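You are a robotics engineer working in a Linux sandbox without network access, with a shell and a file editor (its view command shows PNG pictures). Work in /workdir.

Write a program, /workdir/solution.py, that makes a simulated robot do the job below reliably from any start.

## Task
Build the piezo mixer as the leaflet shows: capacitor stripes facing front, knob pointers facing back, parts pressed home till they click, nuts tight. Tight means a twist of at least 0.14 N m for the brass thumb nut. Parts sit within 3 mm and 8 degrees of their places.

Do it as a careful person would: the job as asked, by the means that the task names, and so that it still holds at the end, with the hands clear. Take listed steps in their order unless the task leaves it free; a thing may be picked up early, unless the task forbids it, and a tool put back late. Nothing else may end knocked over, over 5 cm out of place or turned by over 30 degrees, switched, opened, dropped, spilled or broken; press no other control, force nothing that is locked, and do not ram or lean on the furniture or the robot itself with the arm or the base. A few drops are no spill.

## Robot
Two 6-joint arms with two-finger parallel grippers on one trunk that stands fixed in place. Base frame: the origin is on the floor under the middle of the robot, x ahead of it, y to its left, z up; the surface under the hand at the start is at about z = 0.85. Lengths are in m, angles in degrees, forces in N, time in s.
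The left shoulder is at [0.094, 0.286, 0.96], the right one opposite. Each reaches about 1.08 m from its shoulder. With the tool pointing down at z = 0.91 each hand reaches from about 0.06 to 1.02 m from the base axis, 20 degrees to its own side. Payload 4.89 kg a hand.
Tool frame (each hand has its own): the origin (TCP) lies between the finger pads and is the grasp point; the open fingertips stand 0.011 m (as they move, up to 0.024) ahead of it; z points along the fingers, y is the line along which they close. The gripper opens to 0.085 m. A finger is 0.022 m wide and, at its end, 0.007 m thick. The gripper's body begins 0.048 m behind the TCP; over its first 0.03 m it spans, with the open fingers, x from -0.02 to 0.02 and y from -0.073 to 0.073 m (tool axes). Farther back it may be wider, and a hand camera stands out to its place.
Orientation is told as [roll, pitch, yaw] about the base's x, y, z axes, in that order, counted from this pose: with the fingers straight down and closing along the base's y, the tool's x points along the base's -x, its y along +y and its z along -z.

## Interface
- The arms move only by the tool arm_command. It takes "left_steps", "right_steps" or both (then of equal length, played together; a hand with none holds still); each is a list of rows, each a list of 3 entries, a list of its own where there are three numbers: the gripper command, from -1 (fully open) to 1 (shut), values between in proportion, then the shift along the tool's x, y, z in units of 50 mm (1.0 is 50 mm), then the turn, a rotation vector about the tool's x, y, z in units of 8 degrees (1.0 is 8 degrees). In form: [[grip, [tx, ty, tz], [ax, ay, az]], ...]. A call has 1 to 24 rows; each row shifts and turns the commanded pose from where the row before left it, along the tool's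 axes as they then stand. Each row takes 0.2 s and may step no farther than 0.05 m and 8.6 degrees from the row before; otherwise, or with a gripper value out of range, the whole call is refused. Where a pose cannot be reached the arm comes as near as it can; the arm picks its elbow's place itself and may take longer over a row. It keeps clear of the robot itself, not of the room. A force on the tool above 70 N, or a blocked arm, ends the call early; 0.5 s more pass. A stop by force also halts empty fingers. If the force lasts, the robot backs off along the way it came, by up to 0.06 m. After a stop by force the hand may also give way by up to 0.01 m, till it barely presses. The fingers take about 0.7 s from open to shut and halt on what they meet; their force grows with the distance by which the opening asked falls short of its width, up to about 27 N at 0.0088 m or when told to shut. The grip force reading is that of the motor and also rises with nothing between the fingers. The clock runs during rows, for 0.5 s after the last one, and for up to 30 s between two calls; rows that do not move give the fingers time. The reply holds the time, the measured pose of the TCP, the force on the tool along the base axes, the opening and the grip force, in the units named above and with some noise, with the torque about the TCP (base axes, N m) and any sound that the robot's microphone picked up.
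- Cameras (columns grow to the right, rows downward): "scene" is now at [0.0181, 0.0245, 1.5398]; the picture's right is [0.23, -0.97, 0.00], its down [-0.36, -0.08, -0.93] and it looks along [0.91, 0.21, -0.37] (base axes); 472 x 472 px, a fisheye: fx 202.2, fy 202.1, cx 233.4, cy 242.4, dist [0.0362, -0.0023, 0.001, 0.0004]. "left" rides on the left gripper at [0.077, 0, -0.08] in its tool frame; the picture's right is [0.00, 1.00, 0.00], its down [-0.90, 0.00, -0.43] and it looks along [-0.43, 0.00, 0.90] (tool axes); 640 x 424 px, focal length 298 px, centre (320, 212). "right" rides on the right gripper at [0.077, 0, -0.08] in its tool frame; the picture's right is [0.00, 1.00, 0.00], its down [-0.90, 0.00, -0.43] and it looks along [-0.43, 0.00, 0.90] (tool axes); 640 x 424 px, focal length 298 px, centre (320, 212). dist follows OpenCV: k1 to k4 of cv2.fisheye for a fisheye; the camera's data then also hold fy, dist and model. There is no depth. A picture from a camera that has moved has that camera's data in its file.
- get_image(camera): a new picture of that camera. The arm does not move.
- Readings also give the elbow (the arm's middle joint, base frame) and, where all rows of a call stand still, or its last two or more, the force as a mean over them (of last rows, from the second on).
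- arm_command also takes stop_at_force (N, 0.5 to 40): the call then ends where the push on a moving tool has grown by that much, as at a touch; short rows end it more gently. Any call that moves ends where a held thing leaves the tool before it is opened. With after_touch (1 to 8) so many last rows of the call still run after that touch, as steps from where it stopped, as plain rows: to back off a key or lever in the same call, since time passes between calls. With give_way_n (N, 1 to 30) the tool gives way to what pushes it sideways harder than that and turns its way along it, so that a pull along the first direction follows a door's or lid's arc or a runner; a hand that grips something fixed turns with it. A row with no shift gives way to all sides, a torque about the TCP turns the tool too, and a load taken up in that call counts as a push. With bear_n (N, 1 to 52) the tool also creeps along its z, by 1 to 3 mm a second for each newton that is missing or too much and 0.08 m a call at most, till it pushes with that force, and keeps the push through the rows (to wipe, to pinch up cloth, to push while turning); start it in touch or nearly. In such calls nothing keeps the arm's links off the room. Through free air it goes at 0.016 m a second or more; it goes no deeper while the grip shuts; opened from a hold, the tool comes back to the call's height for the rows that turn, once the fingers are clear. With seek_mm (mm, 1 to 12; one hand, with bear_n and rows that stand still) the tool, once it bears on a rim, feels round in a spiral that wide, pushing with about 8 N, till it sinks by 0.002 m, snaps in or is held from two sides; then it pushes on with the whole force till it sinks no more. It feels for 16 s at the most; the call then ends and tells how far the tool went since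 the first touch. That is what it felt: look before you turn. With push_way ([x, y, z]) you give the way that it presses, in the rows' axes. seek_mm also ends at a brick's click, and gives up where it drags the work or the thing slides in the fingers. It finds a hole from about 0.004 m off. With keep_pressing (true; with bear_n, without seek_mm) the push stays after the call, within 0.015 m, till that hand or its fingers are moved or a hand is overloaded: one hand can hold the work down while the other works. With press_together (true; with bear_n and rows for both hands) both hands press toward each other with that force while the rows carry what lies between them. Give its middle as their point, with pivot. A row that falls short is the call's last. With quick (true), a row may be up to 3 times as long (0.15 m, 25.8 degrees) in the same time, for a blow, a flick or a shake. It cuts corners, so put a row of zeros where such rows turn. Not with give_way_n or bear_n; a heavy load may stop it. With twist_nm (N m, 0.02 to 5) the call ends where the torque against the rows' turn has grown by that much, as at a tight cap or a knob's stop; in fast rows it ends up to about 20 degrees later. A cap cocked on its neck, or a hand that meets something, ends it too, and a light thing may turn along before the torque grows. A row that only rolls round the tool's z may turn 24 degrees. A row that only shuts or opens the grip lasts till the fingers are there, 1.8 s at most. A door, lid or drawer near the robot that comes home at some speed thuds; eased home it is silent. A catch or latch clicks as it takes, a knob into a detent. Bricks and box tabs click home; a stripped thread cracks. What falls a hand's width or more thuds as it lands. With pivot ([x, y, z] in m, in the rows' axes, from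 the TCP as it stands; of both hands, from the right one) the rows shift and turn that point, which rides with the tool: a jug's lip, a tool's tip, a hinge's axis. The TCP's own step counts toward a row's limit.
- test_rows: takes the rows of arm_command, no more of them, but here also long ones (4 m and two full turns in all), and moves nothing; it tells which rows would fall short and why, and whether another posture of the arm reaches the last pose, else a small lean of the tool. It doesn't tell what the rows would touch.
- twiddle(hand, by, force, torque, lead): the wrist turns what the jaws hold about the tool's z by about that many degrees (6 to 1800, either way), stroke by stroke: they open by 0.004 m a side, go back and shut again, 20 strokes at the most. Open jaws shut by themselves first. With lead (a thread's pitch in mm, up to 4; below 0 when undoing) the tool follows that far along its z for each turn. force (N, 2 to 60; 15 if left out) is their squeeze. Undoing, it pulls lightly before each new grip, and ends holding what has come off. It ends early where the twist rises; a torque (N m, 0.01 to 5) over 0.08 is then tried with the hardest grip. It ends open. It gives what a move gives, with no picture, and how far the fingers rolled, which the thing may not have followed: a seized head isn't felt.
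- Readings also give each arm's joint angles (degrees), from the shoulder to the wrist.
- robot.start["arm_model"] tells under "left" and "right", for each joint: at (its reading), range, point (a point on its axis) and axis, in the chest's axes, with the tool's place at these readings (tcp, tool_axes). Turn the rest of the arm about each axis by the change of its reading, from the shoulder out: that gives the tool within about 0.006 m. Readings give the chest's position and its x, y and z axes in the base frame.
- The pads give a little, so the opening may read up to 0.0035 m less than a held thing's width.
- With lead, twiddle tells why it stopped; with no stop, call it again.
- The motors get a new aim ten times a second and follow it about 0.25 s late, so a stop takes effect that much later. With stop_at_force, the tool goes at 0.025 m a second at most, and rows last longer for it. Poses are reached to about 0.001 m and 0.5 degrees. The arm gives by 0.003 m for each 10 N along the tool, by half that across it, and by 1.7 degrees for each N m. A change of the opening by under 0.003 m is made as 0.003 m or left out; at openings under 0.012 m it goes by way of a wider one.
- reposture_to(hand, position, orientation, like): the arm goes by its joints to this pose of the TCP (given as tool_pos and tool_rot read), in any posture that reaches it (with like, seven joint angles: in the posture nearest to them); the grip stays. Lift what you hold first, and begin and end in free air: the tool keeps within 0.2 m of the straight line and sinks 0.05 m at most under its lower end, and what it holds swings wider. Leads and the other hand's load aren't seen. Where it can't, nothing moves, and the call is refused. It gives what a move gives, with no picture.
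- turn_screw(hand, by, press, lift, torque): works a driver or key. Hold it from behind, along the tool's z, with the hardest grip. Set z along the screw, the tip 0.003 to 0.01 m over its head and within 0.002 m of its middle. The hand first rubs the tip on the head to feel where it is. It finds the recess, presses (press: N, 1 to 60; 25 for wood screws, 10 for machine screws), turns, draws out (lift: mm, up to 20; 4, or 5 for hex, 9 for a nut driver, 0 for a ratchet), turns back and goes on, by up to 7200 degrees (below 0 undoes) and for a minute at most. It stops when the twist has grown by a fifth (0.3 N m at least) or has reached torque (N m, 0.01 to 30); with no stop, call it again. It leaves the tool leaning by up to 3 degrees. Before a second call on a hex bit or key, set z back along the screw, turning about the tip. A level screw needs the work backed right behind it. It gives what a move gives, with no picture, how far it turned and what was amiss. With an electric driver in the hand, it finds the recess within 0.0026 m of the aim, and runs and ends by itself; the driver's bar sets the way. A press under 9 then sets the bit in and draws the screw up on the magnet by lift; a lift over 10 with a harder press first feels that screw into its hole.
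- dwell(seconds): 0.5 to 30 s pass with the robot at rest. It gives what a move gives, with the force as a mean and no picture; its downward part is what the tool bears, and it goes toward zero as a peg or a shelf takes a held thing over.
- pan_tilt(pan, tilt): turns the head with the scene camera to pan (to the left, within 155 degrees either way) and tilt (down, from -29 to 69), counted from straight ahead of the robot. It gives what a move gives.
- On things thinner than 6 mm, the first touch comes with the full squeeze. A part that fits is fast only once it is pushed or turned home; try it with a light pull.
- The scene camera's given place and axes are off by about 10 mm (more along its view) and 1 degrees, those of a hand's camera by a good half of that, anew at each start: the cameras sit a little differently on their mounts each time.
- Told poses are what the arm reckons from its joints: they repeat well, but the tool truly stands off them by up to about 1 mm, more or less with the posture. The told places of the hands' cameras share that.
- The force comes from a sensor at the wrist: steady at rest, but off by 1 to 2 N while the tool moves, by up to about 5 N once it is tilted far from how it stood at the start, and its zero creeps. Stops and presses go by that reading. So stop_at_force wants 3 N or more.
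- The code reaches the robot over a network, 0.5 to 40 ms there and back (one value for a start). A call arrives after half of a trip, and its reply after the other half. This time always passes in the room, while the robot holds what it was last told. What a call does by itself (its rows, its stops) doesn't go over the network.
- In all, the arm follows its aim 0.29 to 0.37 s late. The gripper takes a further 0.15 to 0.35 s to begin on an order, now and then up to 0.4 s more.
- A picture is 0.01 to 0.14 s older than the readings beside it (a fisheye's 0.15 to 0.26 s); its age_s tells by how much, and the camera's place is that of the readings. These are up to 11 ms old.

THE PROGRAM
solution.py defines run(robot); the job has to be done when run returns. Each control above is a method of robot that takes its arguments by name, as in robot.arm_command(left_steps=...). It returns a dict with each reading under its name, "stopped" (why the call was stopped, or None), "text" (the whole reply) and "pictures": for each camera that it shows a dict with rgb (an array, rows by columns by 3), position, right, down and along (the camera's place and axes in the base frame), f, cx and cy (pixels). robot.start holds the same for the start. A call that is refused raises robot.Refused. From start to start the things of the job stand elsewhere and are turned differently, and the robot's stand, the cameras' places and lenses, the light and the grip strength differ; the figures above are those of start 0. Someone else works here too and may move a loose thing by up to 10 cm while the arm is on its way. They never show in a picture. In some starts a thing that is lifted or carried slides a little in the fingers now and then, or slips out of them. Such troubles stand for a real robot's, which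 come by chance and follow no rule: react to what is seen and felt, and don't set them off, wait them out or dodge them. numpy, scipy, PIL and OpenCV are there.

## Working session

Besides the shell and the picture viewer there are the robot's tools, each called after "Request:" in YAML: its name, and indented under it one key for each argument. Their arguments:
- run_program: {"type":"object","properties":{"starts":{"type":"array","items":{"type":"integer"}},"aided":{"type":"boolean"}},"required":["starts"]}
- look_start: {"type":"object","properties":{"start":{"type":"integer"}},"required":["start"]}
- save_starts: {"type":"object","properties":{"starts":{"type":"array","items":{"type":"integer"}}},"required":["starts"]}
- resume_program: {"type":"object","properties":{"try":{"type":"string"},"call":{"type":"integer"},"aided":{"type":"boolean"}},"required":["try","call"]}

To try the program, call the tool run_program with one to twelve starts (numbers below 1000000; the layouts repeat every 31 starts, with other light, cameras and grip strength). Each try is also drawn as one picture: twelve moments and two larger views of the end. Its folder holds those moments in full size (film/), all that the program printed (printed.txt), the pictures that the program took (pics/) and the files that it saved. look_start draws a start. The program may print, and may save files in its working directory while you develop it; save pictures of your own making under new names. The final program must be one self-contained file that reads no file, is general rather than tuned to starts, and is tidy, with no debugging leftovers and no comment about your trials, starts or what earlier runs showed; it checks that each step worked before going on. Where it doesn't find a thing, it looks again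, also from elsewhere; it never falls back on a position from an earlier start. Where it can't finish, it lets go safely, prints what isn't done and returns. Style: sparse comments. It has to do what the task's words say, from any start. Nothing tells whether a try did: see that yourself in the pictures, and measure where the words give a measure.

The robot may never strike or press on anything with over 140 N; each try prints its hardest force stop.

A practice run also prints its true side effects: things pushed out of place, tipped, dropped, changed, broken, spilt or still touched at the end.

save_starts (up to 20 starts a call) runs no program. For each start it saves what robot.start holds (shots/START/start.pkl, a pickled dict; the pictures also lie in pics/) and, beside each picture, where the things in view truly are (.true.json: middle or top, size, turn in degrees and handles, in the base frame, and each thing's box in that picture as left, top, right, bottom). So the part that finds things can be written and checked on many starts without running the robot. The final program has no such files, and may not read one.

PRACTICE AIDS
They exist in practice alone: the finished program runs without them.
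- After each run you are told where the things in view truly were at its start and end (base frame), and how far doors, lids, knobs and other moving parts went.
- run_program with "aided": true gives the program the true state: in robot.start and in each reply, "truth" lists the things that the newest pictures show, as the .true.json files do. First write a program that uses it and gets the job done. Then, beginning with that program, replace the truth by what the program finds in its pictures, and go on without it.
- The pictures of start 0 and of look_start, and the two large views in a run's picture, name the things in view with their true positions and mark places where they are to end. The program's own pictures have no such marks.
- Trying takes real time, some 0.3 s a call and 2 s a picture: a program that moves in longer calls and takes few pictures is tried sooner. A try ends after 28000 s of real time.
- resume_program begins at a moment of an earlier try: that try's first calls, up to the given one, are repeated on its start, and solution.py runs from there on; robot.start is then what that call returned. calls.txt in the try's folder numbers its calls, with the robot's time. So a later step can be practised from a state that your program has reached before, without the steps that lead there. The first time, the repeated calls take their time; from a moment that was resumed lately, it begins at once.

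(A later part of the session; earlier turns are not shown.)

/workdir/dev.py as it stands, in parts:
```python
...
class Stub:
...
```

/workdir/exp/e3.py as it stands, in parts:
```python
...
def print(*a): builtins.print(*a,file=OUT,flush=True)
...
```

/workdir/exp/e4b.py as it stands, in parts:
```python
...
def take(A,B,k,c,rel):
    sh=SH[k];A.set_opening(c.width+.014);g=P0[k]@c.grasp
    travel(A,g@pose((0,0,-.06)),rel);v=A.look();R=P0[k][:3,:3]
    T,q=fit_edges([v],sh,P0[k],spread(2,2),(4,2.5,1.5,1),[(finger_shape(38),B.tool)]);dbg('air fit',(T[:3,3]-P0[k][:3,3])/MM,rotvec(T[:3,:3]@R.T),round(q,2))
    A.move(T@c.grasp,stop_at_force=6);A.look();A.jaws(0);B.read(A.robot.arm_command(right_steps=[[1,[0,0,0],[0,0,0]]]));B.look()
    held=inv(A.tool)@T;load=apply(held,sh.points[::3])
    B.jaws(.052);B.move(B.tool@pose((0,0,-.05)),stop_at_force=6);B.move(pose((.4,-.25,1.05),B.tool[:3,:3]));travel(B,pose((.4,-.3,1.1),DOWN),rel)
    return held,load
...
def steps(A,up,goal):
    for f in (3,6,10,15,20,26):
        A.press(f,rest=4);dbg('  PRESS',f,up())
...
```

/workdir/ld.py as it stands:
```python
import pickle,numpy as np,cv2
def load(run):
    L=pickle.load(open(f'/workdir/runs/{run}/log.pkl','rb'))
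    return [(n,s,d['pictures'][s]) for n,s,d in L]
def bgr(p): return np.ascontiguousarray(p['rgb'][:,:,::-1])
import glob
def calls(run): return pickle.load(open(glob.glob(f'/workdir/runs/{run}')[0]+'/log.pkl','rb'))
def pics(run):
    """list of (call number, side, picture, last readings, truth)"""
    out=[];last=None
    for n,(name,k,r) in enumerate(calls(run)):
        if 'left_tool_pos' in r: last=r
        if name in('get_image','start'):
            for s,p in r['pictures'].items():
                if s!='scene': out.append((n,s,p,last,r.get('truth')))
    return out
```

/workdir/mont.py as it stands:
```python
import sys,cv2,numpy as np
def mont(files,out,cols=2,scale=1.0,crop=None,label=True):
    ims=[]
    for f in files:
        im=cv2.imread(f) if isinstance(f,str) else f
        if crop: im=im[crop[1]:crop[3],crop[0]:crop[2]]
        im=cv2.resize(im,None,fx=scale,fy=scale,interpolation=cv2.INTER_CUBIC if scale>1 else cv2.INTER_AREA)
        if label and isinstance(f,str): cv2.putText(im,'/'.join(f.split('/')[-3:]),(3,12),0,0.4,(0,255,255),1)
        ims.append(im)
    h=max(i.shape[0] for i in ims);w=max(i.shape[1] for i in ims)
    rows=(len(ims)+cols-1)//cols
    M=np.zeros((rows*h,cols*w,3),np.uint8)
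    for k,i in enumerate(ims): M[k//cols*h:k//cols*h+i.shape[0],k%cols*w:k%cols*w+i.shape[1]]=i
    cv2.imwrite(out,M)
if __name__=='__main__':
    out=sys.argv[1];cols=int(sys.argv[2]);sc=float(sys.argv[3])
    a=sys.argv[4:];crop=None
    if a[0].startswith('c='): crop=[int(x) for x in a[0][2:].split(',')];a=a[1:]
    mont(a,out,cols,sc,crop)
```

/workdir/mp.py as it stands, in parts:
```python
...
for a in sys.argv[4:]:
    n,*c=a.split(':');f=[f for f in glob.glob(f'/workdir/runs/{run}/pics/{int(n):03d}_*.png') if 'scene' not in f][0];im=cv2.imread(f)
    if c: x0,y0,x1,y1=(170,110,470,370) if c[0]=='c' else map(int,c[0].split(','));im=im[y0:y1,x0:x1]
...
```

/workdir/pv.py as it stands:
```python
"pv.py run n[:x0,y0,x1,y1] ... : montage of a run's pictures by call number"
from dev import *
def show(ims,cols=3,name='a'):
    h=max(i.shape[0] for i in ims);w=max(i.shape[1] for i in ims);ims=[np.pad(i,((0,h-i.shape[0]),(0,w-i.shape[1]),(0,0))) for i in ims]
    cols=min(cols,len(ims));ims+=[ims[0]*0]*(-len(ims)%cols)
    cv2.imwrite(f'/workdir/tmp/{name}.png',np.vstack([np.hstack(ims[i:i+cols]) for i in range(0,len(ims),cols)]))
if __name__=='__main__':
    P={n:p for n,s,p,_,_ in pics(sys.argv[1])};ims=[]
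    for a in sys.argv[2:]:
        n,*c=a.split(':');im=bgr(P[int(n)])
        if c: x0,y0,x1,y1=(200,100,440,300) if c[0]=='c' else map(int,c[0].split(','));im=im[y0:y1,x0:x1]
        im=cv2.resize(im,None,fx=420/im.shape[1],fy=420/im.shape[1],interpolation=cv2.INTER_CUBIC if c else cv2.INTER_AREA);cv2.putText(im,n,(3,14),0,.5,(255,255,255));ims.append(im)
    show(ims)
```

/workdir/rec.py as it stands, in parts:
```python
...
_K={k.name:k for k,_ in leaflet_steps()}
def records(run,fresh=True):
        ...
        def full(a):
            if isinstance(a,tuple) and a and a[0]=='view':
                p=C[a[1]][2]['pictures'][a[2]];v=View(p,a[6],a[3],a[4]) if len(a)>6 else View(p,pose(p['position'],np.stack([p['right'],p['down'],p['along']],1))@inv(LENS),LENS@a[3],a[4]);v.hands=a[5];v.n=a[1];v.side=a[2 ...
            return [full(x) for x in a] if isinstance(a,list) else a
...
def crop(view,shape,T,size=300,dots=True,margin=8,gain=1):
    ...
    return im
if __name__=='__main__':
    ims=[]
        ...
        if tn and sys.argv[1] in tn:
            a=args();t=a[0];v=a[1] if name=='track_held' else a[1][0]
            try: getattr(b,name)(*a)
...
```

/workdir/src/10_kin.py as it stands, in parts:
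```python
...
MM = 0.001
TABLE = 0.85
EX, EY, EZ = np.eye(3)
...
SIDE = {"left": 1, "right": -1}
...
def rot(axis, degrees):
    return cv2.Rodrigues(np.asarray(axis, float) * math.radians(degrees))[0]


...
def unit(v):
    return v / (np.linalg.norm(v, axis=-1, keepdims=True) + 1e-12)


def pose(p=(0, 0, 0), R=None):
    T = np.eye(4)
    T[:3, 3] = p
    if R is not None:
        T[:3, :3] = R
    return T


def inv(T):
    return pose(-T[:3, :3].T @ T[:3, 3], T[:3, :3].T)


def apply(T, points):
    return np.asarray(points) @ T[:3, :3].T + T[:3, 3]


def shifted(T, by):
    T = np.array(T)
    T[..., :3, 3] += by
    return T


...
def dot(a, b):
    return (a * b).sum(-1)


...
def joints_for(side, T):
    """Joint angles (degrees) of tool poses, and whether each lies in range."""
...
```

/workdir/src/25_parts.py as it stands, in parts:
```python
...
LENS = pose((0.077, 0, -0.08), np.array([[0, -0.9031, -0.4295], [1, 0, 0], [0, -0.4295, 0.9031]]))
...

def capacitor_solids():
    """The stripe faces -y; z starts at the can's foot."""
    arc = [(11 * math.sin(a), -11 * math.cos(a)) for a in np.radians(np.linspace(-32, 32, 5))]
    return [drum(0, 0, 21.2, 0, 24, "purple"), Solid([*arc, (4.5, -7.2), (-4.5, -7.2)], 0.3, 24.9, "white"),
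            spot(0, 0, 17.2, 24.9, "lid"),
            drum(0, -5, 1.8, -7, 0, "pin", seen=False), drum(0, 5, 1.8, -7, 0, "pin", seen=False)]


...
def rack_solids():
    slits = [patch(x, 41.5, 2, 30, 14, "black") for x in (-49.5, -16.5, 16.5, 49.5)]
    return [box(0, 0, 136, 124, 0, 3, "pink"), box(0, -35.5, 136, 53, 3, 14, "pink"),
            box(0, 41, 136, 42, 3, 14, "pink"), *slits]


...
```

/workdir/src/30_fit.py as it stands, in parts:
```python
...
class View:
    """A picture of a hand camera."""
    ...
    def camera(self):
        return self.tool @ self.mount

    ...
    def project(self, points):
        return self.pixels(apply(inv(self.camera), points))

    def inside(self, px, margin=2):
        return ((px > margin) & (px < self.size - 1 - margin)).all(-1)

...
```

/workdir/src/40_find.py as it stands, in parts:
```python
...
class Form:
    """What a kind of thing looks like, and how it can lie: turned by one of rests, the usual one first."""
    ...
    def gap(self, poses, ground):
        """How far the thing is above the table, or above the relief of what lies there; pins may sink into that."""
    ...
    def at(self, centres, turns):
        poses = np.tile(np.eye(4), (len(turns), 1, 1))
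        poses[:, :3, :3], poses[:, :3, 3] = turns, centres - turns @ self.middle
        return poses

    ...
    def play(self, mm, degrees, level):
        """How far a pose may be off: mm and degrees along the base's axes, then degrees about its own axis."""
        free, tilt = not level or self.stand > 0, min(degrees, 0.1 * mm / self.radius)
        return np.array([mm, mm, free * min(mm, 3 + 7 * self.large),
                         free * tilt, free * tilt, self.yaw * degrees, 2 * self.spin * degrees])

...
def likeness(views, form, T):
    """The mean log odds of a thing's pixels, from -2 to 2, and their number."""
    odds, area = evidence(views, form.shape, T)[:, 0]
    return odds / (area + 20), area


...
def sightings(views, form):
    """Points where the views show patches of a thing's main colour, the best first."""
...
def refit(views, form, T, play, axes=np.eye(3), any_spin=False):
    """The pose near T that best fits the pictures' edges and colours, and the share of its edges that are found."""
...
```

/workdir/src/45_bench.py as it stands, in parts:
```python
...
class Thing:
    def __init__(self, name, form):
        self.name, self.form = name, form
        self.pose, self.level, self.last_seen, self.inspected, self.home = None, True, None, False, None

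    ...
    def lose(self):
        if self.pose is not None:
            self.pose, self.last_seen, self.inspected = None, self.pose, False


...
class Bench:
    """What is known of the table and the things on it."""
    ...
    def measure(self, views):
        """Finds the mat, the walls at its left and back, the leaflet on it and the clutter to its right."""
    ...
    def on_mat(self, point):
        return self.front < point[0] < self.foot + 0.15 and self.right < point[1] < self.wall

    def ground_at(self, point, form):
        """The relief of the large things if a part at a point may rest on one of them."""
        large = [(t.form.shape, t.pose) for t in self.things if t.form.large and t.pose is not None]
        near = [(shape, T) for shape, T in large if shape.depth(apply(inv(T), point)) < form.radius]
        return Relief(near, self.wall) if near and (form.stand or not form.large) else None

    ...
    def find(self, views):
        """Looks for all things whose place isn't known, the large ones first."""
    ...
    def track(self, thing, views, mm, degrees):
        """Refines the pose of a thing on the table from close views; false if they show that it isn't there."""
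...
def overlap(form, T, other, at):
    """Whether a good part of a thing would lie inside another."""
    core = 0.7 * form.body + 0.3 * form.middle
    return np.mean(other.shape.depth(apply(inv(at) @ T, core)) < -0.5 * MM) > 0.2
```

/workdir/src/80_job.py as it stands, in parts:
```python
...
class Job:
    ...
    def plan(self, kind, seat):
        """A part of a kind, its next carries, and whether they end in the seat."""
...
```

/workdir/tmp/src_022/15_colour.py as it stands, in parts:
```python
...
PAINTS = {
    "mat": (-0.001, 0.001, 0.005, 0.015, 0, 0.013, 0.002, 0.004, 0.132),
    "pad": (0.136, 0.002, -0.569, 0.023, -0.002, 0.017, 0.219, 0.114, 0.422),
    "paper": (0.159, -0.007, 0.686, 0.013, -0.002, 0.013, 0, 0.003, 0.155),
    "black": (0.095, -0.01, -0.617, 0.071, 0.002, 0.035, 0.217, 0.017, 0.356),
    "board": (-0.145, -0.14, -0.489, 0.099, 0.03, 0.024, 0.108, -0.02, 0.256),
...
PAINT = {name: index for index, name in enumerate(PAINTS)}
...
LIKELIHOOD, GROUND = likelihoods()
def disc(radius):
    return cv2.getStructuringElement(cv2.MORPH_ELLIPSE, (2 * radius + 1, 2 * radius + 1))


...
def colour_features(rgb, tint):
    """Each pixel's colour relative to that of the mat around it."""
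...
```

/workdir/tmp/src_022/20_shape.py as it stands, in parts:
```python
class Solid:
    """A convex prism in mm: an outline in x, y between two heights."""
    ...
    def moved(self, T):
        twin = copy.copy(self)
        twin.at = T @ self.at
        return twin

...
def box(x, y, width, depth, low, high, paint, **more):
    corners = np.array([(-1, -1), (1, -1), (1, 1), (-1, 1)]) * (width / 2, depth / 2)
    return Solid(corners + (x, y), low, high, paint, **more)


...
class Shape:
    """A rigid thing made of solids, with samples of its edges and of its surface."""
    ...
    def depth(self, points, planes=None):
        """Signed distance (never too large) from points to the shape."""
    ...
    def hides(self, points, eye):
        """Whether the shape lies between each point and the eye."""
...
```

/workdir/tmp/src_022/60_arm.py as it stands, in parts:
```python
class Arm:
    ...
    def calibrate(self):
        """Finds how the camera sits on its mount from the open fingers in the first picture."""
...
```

View /workdir/tmp/a.png

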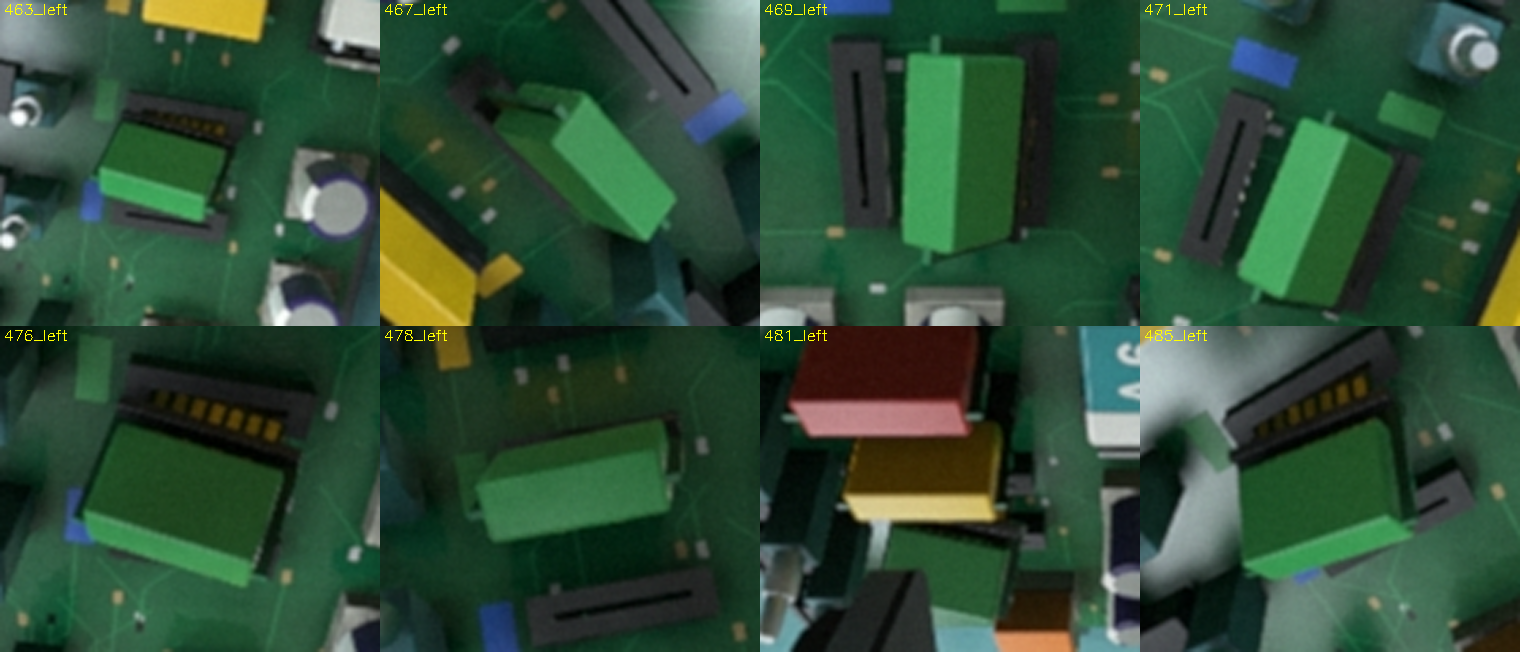

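```bash
cd /workdir && export OMP_NUM_THREADS=1 PYTHONPATH=/workdir:$PYTHONPATH && cat > off.py <<'E'
"offline Job from the pics/ folder of a final-build run"
from dev import *
import dev, json
from pv import show
from rec import crop
class Off:
    def __init__(s,run):
        s.dir=f'/workdir/runs/{run}/pics/';st=pickle.load(open('/workdir/shots/0/start.pkl','rb'))
        st=dict(st);st['pictures']={h:s.pic(0,h) for h in SIDE}
        s.job=Job(Stub(st));s.arms={a.side:a for a in s.job.arms}
        for h,a in s.arms.items(): a.tool=s.tool(st['pictures'][h]);a.calibrate()
        s.numbers=sorted(int(f[-13+0:][:3]) if False else int(f.split('/')[-1][:f.split('/')[-1].index('_')]) for f in glob.glob(s.dir+'*.png'))[3:]
        V=[s.view(0,side='left')]+[s.view(n) for n in s.numbers[:6]];b=s.bench=s.job.bench;b.measure(V);b.find(V)
    def pic(s,n,side):
        p=json.load(open(f'{s.dir}{n:03d}_{side}.json'));p['rgb']=cv2.imread(f'{s.dir}{n:03d}_{side}.png')[:,:,::-1];return p
    def tool(s,p):
        R=np.stack([p['right'],p['down'],p['along']],1);u,_,v=np.linalg.svd(R)
        return pose(p['position'],u@v)@inv(LENS)
    def view(s,n,opening=.085,side=None):
        side=side or ('left' if glob.glob(f'{s.dir}{n:03d}_left.png') else 'right');a=s.arms[side];p=s.pic(n,side)
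        a.tool,a.opening=s.tool(p),opening;a.joints=joints_for(side,a.tool)[0][0];v=a.view(p);v.n,v.side=n,side;return v
    def done(s,k):
        j=s.job
        for kind,seat in j.steps[:k]:
            t=next(t for t in s.bench.things if t.form is kind.form);s.bench.things.remove(t)
            solids=j.mixer.form.shape.solids+[x.moved(seat) for x in t.form.shape.solids]
            j.mixer.form=Form(solids,"grey" if any(x.paint=="grey" for x in solids) else "board",9)
    def thing(s,name): return next(t for t in s.bench.things if t.name==name)
def say(t,T=None):
    T=t.pose if T is None else T
    return None if T is None else f'{(apply(T,t.form.middle)/MM).round(1)} z{T[:3,2].round(2)} x{T[:3,0].round(2)} lean {np.degrees(np.arccos(T[2,2])):.0f}'
E
cat > tmp/g1.py <<'E'
from off import *
dev.VERBOSE=False
o=Off('023_start107');o.done(6);b=o.bench;j=o.job;g=o.thing('green card')
b.track(j.mixer,[o.view(416)],3,1.5);print(say(j.mixer))
g.pose=j.mixer.pose@j.steps[6][1];g.lose()
pickle.dump
ims=[]
for group in ([463],[465],[467,469],[473],[476,478],[483],[485,487],[490]):
    V=[o.view(n) for n in group];g.lose();b.find(V);print(group,say(g),g.level,g.pose is not None and likeness(V,g.form,g.pose))
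    if g.pose is not None: ims+=[crop(v,g.form.shape,g.pose) for v in V]
    if len(group)==2 and g.pose is not None:
        try:
            thing,route,final=j.plan(*j.steps[6]);c=route[0]
            print('  plan',final,len(route),c.arm.side,round(c.cost,1),c.loose,c.width,(g.pose@c.grasp)[:3].round(3).tolist())
        except Trouble as e: print('  ',e)
show(ims,5)
E
time python tmp/g1.py
```

```text
[770.2 174.6 886.7] z[-0. -0.  1.] x[ 0. -1. -0.] lean 0
[463] None True False
[465] [782.1 168.3 890.9] z[-0.7   0.14 -0.7 ] x[-0.12 -0.99 -0.08] lean 135 False (np.float32(0.7538563), np.float32(759.7212))
[467, 469] [771.3 170.7 895.5] z[-0.93 -0.32  0.18] x[ 0.27 -0.92 -0.27] lean 80 False (np.float32(0.3873528), np.float32(5731.6367))
  plan False 1 left 8.1 True 0.021 [[-0.94, -0.342, 0.0, 0.779], [-0.342, 0.94, -0.0, 0.173], [-0.0, 0.0, -1.0, 0.921]]
[473] None False False
[476, 478] None False False
[483] None False False
[485, 487] None False False
[490] [811.2 295.1 912.5] z[ 0.55 -0.84  0.  ] x[-0. -0. -1.] lean 90 True (np.float32(0.53510666), np.float32(789.53894))
real	1m0.236s
user	0m59.254s
sys	0m1.036s
```

```bash
cd /workdir && export OMP_NUM_THREADS=1 PYTHONPATH=/workdir:$PYTHONPATH && cat > tmp/g2.py <<'E'
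from off import *
o=Off('023_start107');o.done(6);b=o.bench;j=o.job;g=o.thing('green card');f=g.form
b.track(j.mixer,[o.view(416)],3,1.5);g.lose()
V=[o.view(n) for n in (467,469,476,478,485)];b.show(V)
T=f.at(np.array([.767,.173,.892]),(rot(EZ,-85)@rot(EY,35))[None])[0]
for k in range(2): T,found=refit(V,f,T,f.play(2,5,False))
print(say(g,T),found,'gap',f.gap(T,b.ground_at(apply(T,f.middle),f)),overlap(f,T,j.mixer.form,j.mixer.pose))
pickle.dump(T,open('tmp/T107.pkl','wb'))
ims=[]
for n in (463,465,467,469,473,476,478,483,485,487):
    v=o.view(n);b.show([v]);S=sightings([v],f)
    print(n,np.round(likeness([v],f,T),2),round(refit([v],f,T,f.play(1,2,False))[1],2),[(p/MM).round().tolist() for p in S if b.on_mat(p)][:8])
    odds=LIKELIHOOD[f.paint].take(v.code)-v.ground
    ims.append(crop(v,f.shape,T,margin=25));rgb=v.rgb;v.rgb=np.dstack([np.clip(odds*60+128,0,255)]*3);ims.append(crop(v,f.shape,T,margin=25,dots=False));v.rgb=rgb
show(ims,5 if 0 else 4)
E
time python tmp/g2.py
```

```text
[766.4 171.8 891.3] z[-0.2  -0.57  0.8 ] x[ 0.07 -0.82 -0.57] lean 37 0.6740020517633916 gap [-0.] False
463 [  -0.38 2022.81] 0.72 [[768.0, 156.0, 878.0], [816.0, 286.0, 878.0]]
465 [   0.06 1538.75] 0.65 [[783.0, 173.0, 879.0]]
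467 [   0.06 3315.21] 0.71 [[756.0, 173.0, 877.0], [830.0, 191.0, 877.0]]
469 [   0.3  4994.53] 0.7 [[771.0, 168.0, 878.0], [815.0, 193.0, 878.0]]
473 [   0.06 1985.37] 0.71 [[768.0, 170.0, 878.0]]
476 [  -0.47 5165.06] 0.82 [[766.0, 154.0, 887.0]]
478 [   0.37 3805.08] 0.79 [[768.0, 174.0, 878.0], [810.0, 268.0, 878.0], [829.0, 191.0, 877.0]]
483 [  -0.08 1579.16] 0.71 [[764.0, 156.0, 887.0]]
485 [  -0.54 4881.75] 0.68 [[760.0, 154.0, 887.0], [828.0, 197.0, 878.0]]
487 [   0.37 3671.74] 0.79 [[769.0, 173.0, 877.0], [828.0, 101.0, 877.0]]
real	0m54.311s
user	0m53.490s
sys	0m0.943s
```

View /workdir/tmp/a.png

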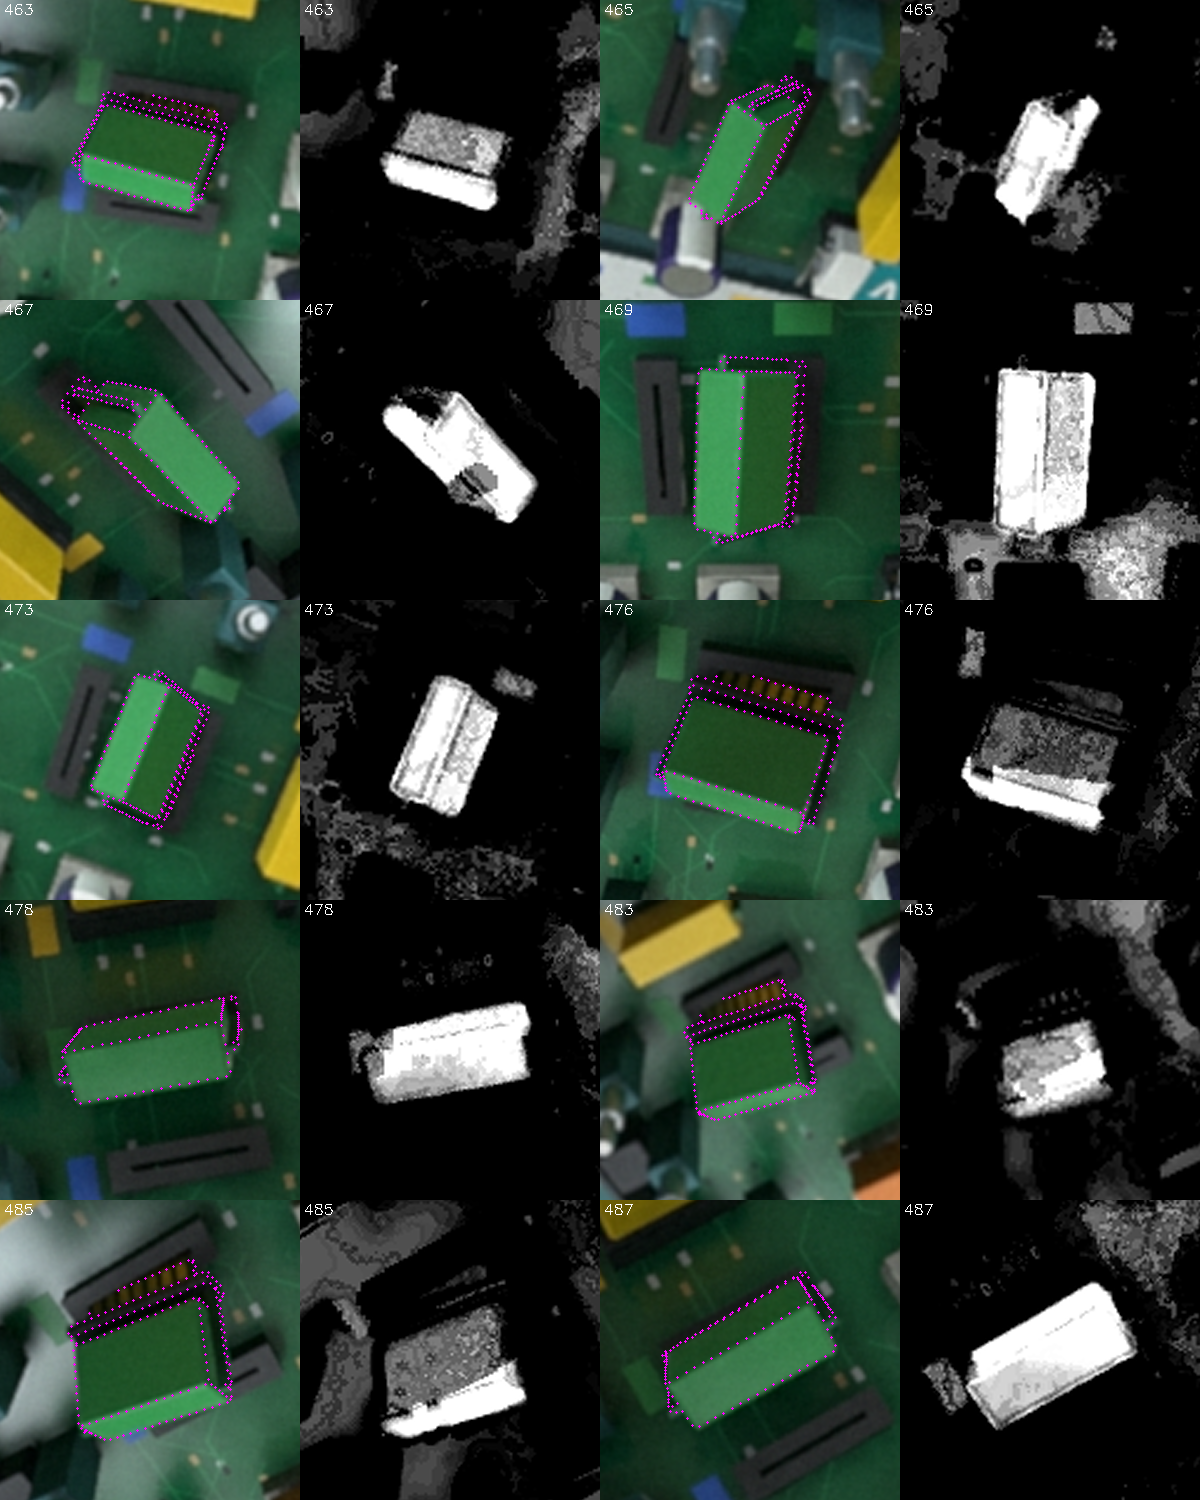

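```bash
cd /workdir && export OMP_NUM_THREADS=1 PYTHONPATH=/workdir:$PYTHONPATH && cat > tmp/g3.py <<'E'
from off import *
from rec import _U
o=Off('023_start107');o.done(6);b=o.bench;j=o.job;g=o.thing('green card');f=g.form
b.track(j.mixer,[o.view(416)],3,1.5);g.lose()
T=pickle.load(open('tmp/T107.pkl','rb'))
names=list(PAINTS)
def faces(v,shape,T,label):
    F=colour_features(v.rgb,v.tint);sk=shape.skin;P=apply(T,sk[:,:3]);N=sk[:,3:6]@T[:3,:3].T
    vis=(dot(unit(v.camera[:3,3]-P),N)>.25)&~shape.hides(sk[:,:3],apply(inv(T),v.camera[:3,3]))&v.inside(v.project(P))
    px=np.rint(v.project(P)).astype(int)
    for key in np.unique(np.c_[shape.paints,N.round(1)][vis],axis=0):
        m=vis&(np.c_[shape.paints,N.round(1)]==key).all(1)
        if m.sum()>12:
            u,w=px[m].T;od=LIKELIHOOD[int(key[0])].take(v.code[w,u])-v.ground[w,u]
            print(' ',v.n,label,names[int(key[0])],key[1:],m.sum(),np.median(F[w,u],0).round(3).tolist() and ['%.3f'%x for x in np.median(F[w,u],0)],'odds %.1f'%np.clip(od,-2,2).mean())
for n in (463,469,476,478,485):
    v=o.view(n);b.show([v]);faces(v,f.shape,T,'card')
    F=colour_features(v.rgb,v.tint);m=cv2.erode(np.uint8(v.paint==PAINT['board']),disc(4))>0
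    print(n,'board',[['%.3f'%x for x in r] for r in np.percentile(F[m],[10,50,90],axis=0)])
E
time python tmp/g3.py
```

```text
  463 card black [-0.2 -0.6  0.8] 20 ['-0.119', '-0.199', '-1.582'] odds -1.9
  463 card black [-0.1  0.8  0.6] 19 ['0.126', '-0.047', '-1.164'] odds -0.3
  463 card board [-0.1  0.8  0.6] 14 ['-0.121', '-0.164', '-0.973'] odds -1.5
  463 card green [-0.2 -0.6  0.8] 102 ['-0.141', '-0.176', '-0.089'] odds 1.6
  463 card green [-0.1  0.8  0.6] 187 ['-0.138', '-0.225', '-0.654'] odds -0.1
  463 card contacts [-0.1  0.8  0.6] 30 ['0.175', '-0.127', '-1.149'] odds -1.6
463 board [['-0.146', '-0.148', '-0.704'], ['-0.083', '-0.115', '-0.459'], ['0.049', '-0.044', '-0.215']]
  469 card black [-0.1  0.8  0.6] 19 ['0.077', '-0.075', '-1.087'] odds -1.1
  469 card board [-0.1  0.8  0.6] 14 ['-0.168', '-0.165', '-1.079'] odds -1.1
  469 card green [-0.2 -0.6  0.8] 102 ['-0.135', '-0.175', '0.090'] odds 1.6
  469 card green [-0.1  0.8  0.6] 187 ['-0.144', '-0.229', '-0.472'] odds 1.5
  469 card contacts [-0.1  0.8  0.6] 15 ['0.114', '-0.060', '-1.050'] odds -1.9
469 board [['-0.210', '-0.167', '-0.763'], ['-0.104', '-0.130', '-0.462'], ['-0.023', '-0.096', '-0.151']]
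  476 card black [-0.2 -0.6  0.8] 38 ['-0.048', '-0.088', '-2.295'] odds -0.6
  476 card black [-0.1  0.8  0.6] 19 ['0.147', '-0.066', '-1.420'] odds 0.6
  476 card board [-0.1  0.8  0.6] 42 ['-0.153', '-0.198', '-1.646'] odds -1.6
  476 card green [-0.2 -0.6  0.8] 102 ['-0.101', '-0.163', '-0.183'] odds 1.5
  476 card green [-0.1  0.8  0.6] 187 ['-0.116', '-0.219', '-0.880'] odds -0.7
  476 card contacts [-0.1  0.8  0.6] 30 ['0.252', '-0.212', '-1.226'] odds -0.3
476 board [['-0.170', '-0.161', '-1.042'], ['-0.067', '-0.108', '-0.620'], ['0.064', '-0.047', '-0.128']]
  478 card green [-0.2 -0.6  0.8] 102 ['-0.093', '-0.153', '-0.117'] odds 1.4
478 board [['-0.306', '-0.182', '-1.026'], ['-0.119', '-0.137', '-0.672'], ['-0.028', '-0.111', '-0.298']]
  485 card black [-0.2 -0.6  0.8] 38 ['-0.037', '-0.097', '-1.951'] odds -1.0
  485 card black [-0.1  0.8  0.6] 19 ['0.130', '-0.031', '-1.278'] odds 0.6
  485 card board [-0.1  0.8  0.6] 32 ['-0.136', '-0.188', '-1.568'] odds -1.7
  485 card green [-0.2 -0.6  0.8] 102 ['-0.134', '-0.170', '-0.183'] odds 1.6
  485 card green [-0.1  0.8  0.6] 187 ['-0.156', '-0.219', '-0.778'] odds -0.5
  485 card green [ 1.  -0.1  0.2] 37 ['-0.109', '-0.171', '-0.854'] odds -1.3
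  485 card contacts [-0.1  0.8  0.6] 30 ['0.208', '-0.195', '-1.305'] odds -0.9
485 board [['-0.183', '-0.162', '-1.143'], ['-0.029', '-0.088', '-0.394'], ['0.122', '-0.003', '0.151']]
real	0m54.148s
user	0m53.162s
sys	0m1.088s
```

```bash
cd /workdir && ls runs/*/recs.pkl | cut -d/ -f2 | cut -d_ -f1 | uniq -c | tr '\n' ' '; echo; du -sh runs; df -h . | tail -1; for r in runs/01[3-9]* runs/02[0-2]*; do n=$(grep -c -E "SABOTAGE|slipped out" $r/out.txt 2>/dev/null); [ "$n" != "0" ] && echo -n "${r#runs/}:$n "; done; echo; ls tmp/*.py | tr '\n' ' '
```

```text
      3 011       4 012       4 013       4 014       4 015       4 016       8 017       3 018      12 019      12 020      10 021      10 022 
17G	runs
/dev/vda        252G   18G   64G  23% /
013_start1:1 013_start3:3 014_start11:2 015_start2:12 015_start30:1 015_start6:10 015_start7:1 016_start10:6 016_start13:16 016_start14:16 016_start15:4 017_start13:1 017_start14:2 017_start5:2 017_start8:2 018_start13:2 019_start16:1 019_start22:1 019_start5:1 020_start24:1 020_start26:1 020_start27:1 020_start30:2 021_start32:1 021_start33:1 021_start35:2 021_start39:1 021_start44:1 021_start45:8 021_start54:1 022_start66:1 022_start70:1 022_start85:2 022_start90:1 
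tmp/boot.py tmp/c1.py tmp/capset.py tmp/ch.py tmp/d1.py tmp/d2.py tmp/e1.py tmp/f1.py tmp/final_023.py tmp/flip.py tmp/g.py tmp/g1.py tmp/g2.py tmp/g3.py tmp/h.py tmp/k1.py tmp/k10.py tmp/k11.py tmp/k12.py tmp/k13.py tmp/k14.py tmp/k15.py tmp/k16.py tmp/k17.py tmp/k2.py tmp/k3.py tmp/k4.py tmp/k5.py tmp/k6.py tmp/k7.py tmp/k8.py tmp/k9.py tmp/lf.py tmp/n1.py tmp/n10.py tmp/n11.py tmp/n12.py tmp/n13.py tmp/n2.py tmp/n3.py tmp/n4.py tmp/n5.py tmp/n6.py tmp/n7.py tmp/n8.py tmp/n9.py tmp/q.py tmp/q2.py tmp/q3.py tmp/r.py tmp/reach.py tmp/rf.py tmp/slide.py tmp/t.py tmp/wrap.py 
```

```bash
cd /workdir && export OMP_NUM_THREADS=1 PYTHONPATH=/workdir:$PYTHONPATH && mkdir -p tmp/cases && cat > tmp/ex.py <<'E'
"extract find/track cases of one run in which a part lies oddly"
from rec import *
run=sys.argv[1];out=[]
USUAL={'card':(90,.856),'nut':(0,.855),'knob':(0,.858),'module':(0,.862),'battery':(0,.859),'capacitor':(0,.873)}
def odd(t):
    k=next((k for k in USUAL if k in t['name']),None)
    if not k or 'tester' in t['name'] or 'cell' in t['name']: return False
    return abs(t['tilt']-USUAL[k][0])>8 or abs(t['centre'][2]-USUAL[k][1])>.003
for n,name,b,args,truth,tn in records(run):
    if name=='track_held' or n<16: continue
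    if name=='find': want=[t for t in b.things if t.pose is None and not t.form.large]
    else:
        if tn in('chassis','rack','panel'): continue
        a=args();want=[a[0]]
    hits=[]
    for t in want:
        c=[x for x in truth if all(w in x['name'] for w in t.name.split()) and odd(x)]
        if name=='find': c=[x for x in c if not any(o.pose is not None and o.name==t.name and np.linalg.norm(o.middle-x['centre'])<.012 for o in b.things)]
        else: c=[x for x in c if np.linalg.norm(t.middle-x['centre'])<.03]
        m=b.things[0]
        if m.pose is not None: c=[x for x in c if m.form.shape.depth(apply(inv(m.pose),np.array(x['centre'])))>-.001]
        if c: hits.append((b.things.index(t),c[0]))
    if not hits: continue
    a=args();V=a[0] if name=='find' else a[1]
    hits=[(i,x) for i,x in hits if any(v.inside(v.project(np.array(x['centre'])),25) and np.linalg.norm(v.camera[:3,3]-x['centre'])<.36 for v in V)]
    if not hits: continue
    m=b.things[0]
    out.append(dict(run=run,n=n,name=name,hits=hits,extra=a[2:] if name=='track' else None,truth=truth,
        things=[(t.name,t.pose,t.level,getattr(t,'last_seen',None)) for t in b.things],
        mixer=[(s.outline,s.low,s.high,s.paint,s.seen,s.at,s.flat) for s in m.form.shape.solids],
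        edges=(b.front,b.foot,b.right,b.wall),furniture=[(s.outline,s.low,s.high,s.paint,s.seen,s.at,s.flat) for s in b.furniture[0][0].solids],
        views=[dict(rgb=cv2.imencode('.png',v.rgb.astype('u1'))[1],f=v.f,cx=v.centre[0]+.5,cy=v.centre[1]+.5,tool=v.tool,mount=v.mount,tint=v.tint,n=v.n,
                    hands=[([(s.outline,s.low,s.high,s.paint,s.seen,s.at,s.flat) for s in sh.solids],T) for sh,T in v.hands]) for v in V]))
pickle.dump(out,open(f'tmp/cases/{run}.pkl','wb'));print(run,len(out),end='; ',flush=True)
E
ls -d runs/01[3-9]* runs/02[0-2]* | while read r; do [ -f $r/recs.pkl ] && echo ${r#runs/}; done | timeout 570 xargs -P 2 -n 1 python tmp/ex.py 2>&1 | tail -20 | cut -c1-2500
```

```text
013_start1 0; 013_start0 3; 013_start4 0; 013_start3 9; 014_start12 3; 014_start11 43; 014_start7 7; 014_start9 7; 015_start2 34; 015_start30 9; 015_start6 0; 015_start7 6; 016_start10 6; 016_start13 18; 016_start14 22; 016_start15 3; 017_start10 0; 017_start13 5; 017_start2 5; 017_start14 35; 017_start5 15; 017_start6 0; 017_start7 6; 017_start8 12; 018_start10 24; 018_start13 33; 018_start5 16; 019_start0 3; 019_start14 10; 019_start15 0; 019_start16 0; 019_start17 0; 019_start18 0; 019_start19 13; 019_start2 3; 019_start20 3; 019_start21 0; 019_start22 0; 019_start5 11; 020_start17 0; 020_start23 4; 020_start24 0; 020_start25 0; 020_start26 0; 020_start27 8; 020_start28 0; 020_start29 0; 020_start30 28; 020_start45 15; 020_start50 3; 020_start52 0; 021_start32 11; 021_start35 0; 021_start41 0; 021_start39 0; 021_start44 0; 021_start43 9; 021_start54 0; 021_start58 0; 021_start45 77; 021_start59 0; 022_start63 0; 022_start70 0; 022_start66 5; 022_start72 0; 022_start74 5; 022_start79 0; 022_start76 7; 022_start89 0; 022_start85 11; 022_start90 0; 
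```

```bash
cd /workdir && export OMP_NUM_THREADS=1 PYTHONPATH=/workdir:$PYTHONPATH && cat > tmp/ex107.py <<'E'
from off import *
o=Off('023_start107');o.done(6);b=o.bench;j=o.job;g=o.thing('green card')
b.track(j.mixer,[o.view(416)],3,1.5);g.pose=shifted(j.mixer.pose@j.steps[6][1],.014*EZ);g.lose();m=j.mixer
S=lambda sh:[(s.outline,s.low,s.high,s.paint,s.seen,s.at,s.flat) for s in sh.solids]
x=dict(name='green channel card',centre=[.767,.173,.892],tilt=37,yaw=-85);out=[]
truth=[x]+[dict(name=t.name,centre=t.middle,tilt=0) for t in b.things if t.pose is not None]
for group in ([463],[465],[467,469],[473],[476,478],[483],[485,487],[490]):
    V=[o.view(n) for n in group]
    out.append(dict(run='023_start107',n=group[-1],name='find',hits=[(b.things.index(g),x)],extra=None,truth=truth,
        things=[(t.name,t.pose,t.level,t.last_seen) for t in b.things],mixer=S(m.form.shape),edges=(b.front,b.foot,b.right,b.wall),furniture=S(b.furniture[0][0]),
        views=[dict(rgb=cv2.imencode('.png',v.rgb.astype('u1'))[1],f=v.f,cx=v.centre[0]+.5,cy=v.centre[1]+.5,tool=v.tool,mount=v.mount,tint=v.tint,n=v.n,hands=[(S(sh),T) for sh,T in v.hands]) for v in V]))
pickle.dump(out,open('tmp/cases/023_start107.pkl','wb'))
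E
python tmp/ex107.py; cat > bm.py <<'E'
"benchmark of odd poses: bm.py TAG part nparts [filter]"
from rec import *
import collections
def solid(t):
    s=Solid([(0,0)],0,1,t[3]);s.outline,s.low,s.high,s.paint,s.seen,s.at,s.flat=t;return s
_F={};_RACK=Form(rack_solids(),'pink',7);from rec import _K
def setup(c):
    key=(c['run'],len(c['mixer']))
    if key not in _F:
        _F.clear();so=[solid(t) for t in c['mixer']];_F[key]=Form(so,'grey' if any(s.paint=='grey' for s in so) else 'board',9)
    things=[]
    for name,T,level,last in c['things']:
        t=Thing(name,_F[key] if name=='chassis' else _RACK if name=='rack' else _K[name].form);t.pose,t.level,t.last_seen=T,level,last;things.append(t)
    b=Bench(things);b.front,b.foot,b.right,b.wall=c['edges'];b.furniture=[(Shape([solid(t) for t in c['furniture']],2000,2000),pose(TABLE*EZ))]
    b.backdrop=[(Shape([box(700,204,1400,400,0,600,"white")],2000,2000),pose((0,b.wall,TABLE)))]
    V=[]
    for d in c['views']:
        v=View(dict(d,rgb=cv2.imdecode(d['rgb'],1)),d['tool'],d['mount'],d['tint']);v.n=d['n'];v.hands=[(Shape([solid(t) for t in so],50,50),T) for so,T in d['hands']];V.append(v)
    return b,V
def cases(name='find',most=3):
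    for f in sorted(glob.glob('/workdir/tmp/cases/*.pkl')):
        seen=collections.Counter()
        for c in pickle.load(open(f,'rb')):
            if c['name']!=name: continue
            x=c['hits'][0][1];key=(x['name'],*np.round(np.array(x['centre'])/.004),x['tilt']//10);seen[key]+=1
            if seen[key]<=(8 if '023' in f else most): yield c
def error(t,x):
    if t.pose is None: return None
    tilt=np.degrees(np.arccos(np.clip(t.pose[2,2],-1,1)));d=abs(tilt-x['tilt'])
    if t.name=='nut': d=min(d,abs(180-tilt-x['tilt']))
    return round(float(np.linalg.norm(t.middle-x['centre'])/MM),1),round(float(d))
def get(run,n): return next(c for c in pickle.load(open(f'/workdir/tmp/cases/{run}.pkl','rb')) if c['n']==n and c['name']=='find')
if __name__=='__main__':
    tag,part,parts=sys.argv[1],int(sys.argv[2]),int(sys.argv[3]);R=[];runs={}
    for c in cases():
        if runs.setdefault(c['run'],len(runs))%parts!=part: continue
        if sys.argv[4:] and not any(w in c['run']+' '+c['hits'][0][1]['name'] for w in sys.argv[4:]): continue
        b,V=setup(c);lost=[t for t in b.things if t.pose is None];t0=time.process_time();b.find(V);dt=time.process_time()-t0
        for i,x in c['hits']:
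            E=[error(t,x) for t in lost if t.name==b.things[i].name and t.pose is not None]
            on=b.things[0].pose is not None and (np.abs(apply(inv(b.things[0].pose),np.array(x['centre']))[:2])<(.135,.08)).all()
            R.append((c['run'],c['n'],len(V),b.things[i].name,x['tilt'],bool(on),min(E,default=None),round(dt,1)))
    pickle.dump(R,open(f'/workdir/tmp/bm_{tag}_{part}.pkl','wb'))
E
cat > bms.py <<'E'
"bms.py tagA tagB [v]"
import pickle,glob,sys,collections
def load(t): return {(r[0],r[1],r[3],r[4]):r for f in glob.glob(f'/workdir/tmp/bm_{t}_*.pkl') for r in pickle.load(open(f,'rb'))}
def grade(e): return 'none' if e is None else 'good' if e[0]<4 and e[1]<15 else 'near' if e[0]<12 else 'far'
tags=[a for a in sys.argv[1:] if a not in('v','all')];D=[load(t) for t in tags];keys=sorted(set.intersection(*map(set,D)))
for t,d in zip(tags,D):
    for on in (True,False): print(t,'board' if on else 'else',sorted(collections.Counter(grade(d[k][6]) for k in keys if d[k][5]==on).items()),end=' ')
    print('cpu',round(sum(d[k][7] for k in keys)))
if 'v' in sys.argv or 'all' in sys.argv:
    for k in keys:
        g=[grade(d[k][6]) for d in D]
        if (len(set(g))>1 or len(D)==1 or 'all' in sys.argv) and set(g)!={'good'}: print(*D[0][k][:6],*[d[k][6] for d in D])
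E
python - <<'E'
from bm import *
C=[(c['run'],c['hits'][0][1]['name']) for c in cases()];print(len(C),collections.Counter(n for r,n in C))
E
```

```text
233 Counter({'purple capacitor': 123, 'brass thumb nut': 49, 'yellow channel card': 21, 'orange output module': 16, 'block battery': 14, 'green channel card': 8, 'red channel card': 1, 'red level knob': 1})
```

```bash
cd /workdir && export OMP_NUM_THREADS=1 PYTHONPATH=/workdir:$PYTHONPATH && (python bm.py old 0 2 & python bm.py old 1 2; wait) 2>&1 | tail -5; python bms.py old v
```

```text
              ~~~~~~~^^^^^^^^^^^^^^^^^^^
  File "/workdir/src/45_bench.py", line 24, in claim
    return fit + 0.01 * (self.last_seen is not None and np.linalg.norm(apply(T - self.last_seen, middle)) < 0.01)
                                                                             ~~^~~~~~~~~~~~~~~~
ValueError: operands could not be broadcast together with shapes (4,4) (3,) 
old board [] old else [] cpu 0
```

```bash
cd /workdir && export OMP_NUM_THREADS=1 PYTHONPATH=/workdir:$PYTHONPATH && sed -i 's/t.pose,t.level,t.last_seen=T,level,last;/t.pose,t.level,t.last_seen=T,level,(pose(last) if last is not None and np.ndim(last)==1 else last);/' bm.py && (python bm.py old 0 2 & python bm.py old 1 2; wait) 2>&1 | tail -5; python bms.py old v
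```

```text
old board [('far', 8), ('good', 19), ('near', 13), ('none', 5)] old else [('far', 6), ('good', 152), ('near', 19), ('none', 7)] cpu 127
014_start7 40 2 yellow card 39 False (5.5, 9)
015_start2 65 1 battery 160 False (5.3, 20)
015_start2 140 1 capacitor 180 False (5.1, 4)
015_start2 153 1 capacitor 180 False (6.6, 68)
015_start2 156 1 capacitor 180 False None
015_start30 33 1 yellow card 107 False (2.6, 17)
016_start13 56 1 battery 158 False (17.7, 77)
016_start13 113 1 module 0 False (2.7, 172)
016_start13 118 2 module 0 False (6.4, 176)
016_start14 32 1 capacitor 90 False None
017_start13 184 1 yellow card 3 True None
017_start14 219 1 capacitor 90 False None
017_start8 47 1 battery 160 False (4.7, 20)
017_start8 52 2 battery 160 False (5.4, 20)
018_start10 102 1 capacitor 90 False None
018_start10 107 2 capacitor 90 False (158.7, 72)
018_start10 210 1 capacitor 111 True (2.4, 21)
018_start13 106 1 capacitor 102 True (93.6, 48)
018_start13 110 2 capacitor 102 True (6.3, 12)
018_start13 125 1 capacitor 90 False (6.2, 90)
018_start13 203 1 capacitor 90 False (252.8, 59)
018_start13 383 2 module 90 True (7.5, 0)
018_start5 79 1 capacitor 90 False (13.3, 90)
018_start5 152 1 capacitor 68 True (110.8, 68)
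019_start14 40 2 capacitor 90 False (6.2, 61)
019_start14 55 2 capacitor 90 False (4.2, 21)
019_start19 114 1 capacitor 57 False (151.1, 33)
019_start19 118 2 capacitor 57 False None
019_start19 120 1 capacitor 57 False (6.3, 85)
020_start23 85 1 capacitor 92 True (4.6, 88)
020_start27 84 1 capacitor 53 True (1.4, 119)
020_start27 88 2 capacitor 53 True (5.7, 73)
020_start30 39 2 capacitor 90 False (104.4, 90)
020_start30 77 2 capacitor 97 True (109.9, 7)
020_start30 214 1 yellow card 107 False None
020_start30 268 1 yellow card 107 False (1.3, 17)
020_start30 281 1 yellow card 180 False None
020_start45 39 2 capacitor 90 False (8.2, 33)
020_start45 195 1 module 1 True (9.0, 1)
020_start45 199 2 module 1 True (9.1, 177)
021_start43 53 2 yellow card 106 False (3.3, 16)
021_start43 108 1 capacitor 90 True (99.8, 90)
021_start43 116 2 capacitor 90 True None
021_start45 92 1 capacitor 67 True (5.7, 113)
021_start45 96 2 capacitor 67 True (7.1, 42)
021_start45 131 1 capacitor 90 False (6.0, 0)
021_start45 224 2 capacitor 90 False (2.6, 18)
022_start66 96 1 module 0 True (5.5, 7)
022_start66 100 2 module 0 True (7.8, 168)
022_start74 53 2 yellow card 106 False (5.7, 16)
023_start107 463 1 green card 37 True None
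023_start107 465 1 green card 37 True (13.8, 96)
023_start107 469 2 green card 37 True (13.1, 55)
023_start107 473 1 green card 37 True None
023_start107 478 2 green card 37 True (111.4, 102)
023_start107 483 1 green card 37 True (4.9, 27)
023_start107 487 2 green card 37 True None
023_start107 490 1 green card 37 True (123.8, 70)
```

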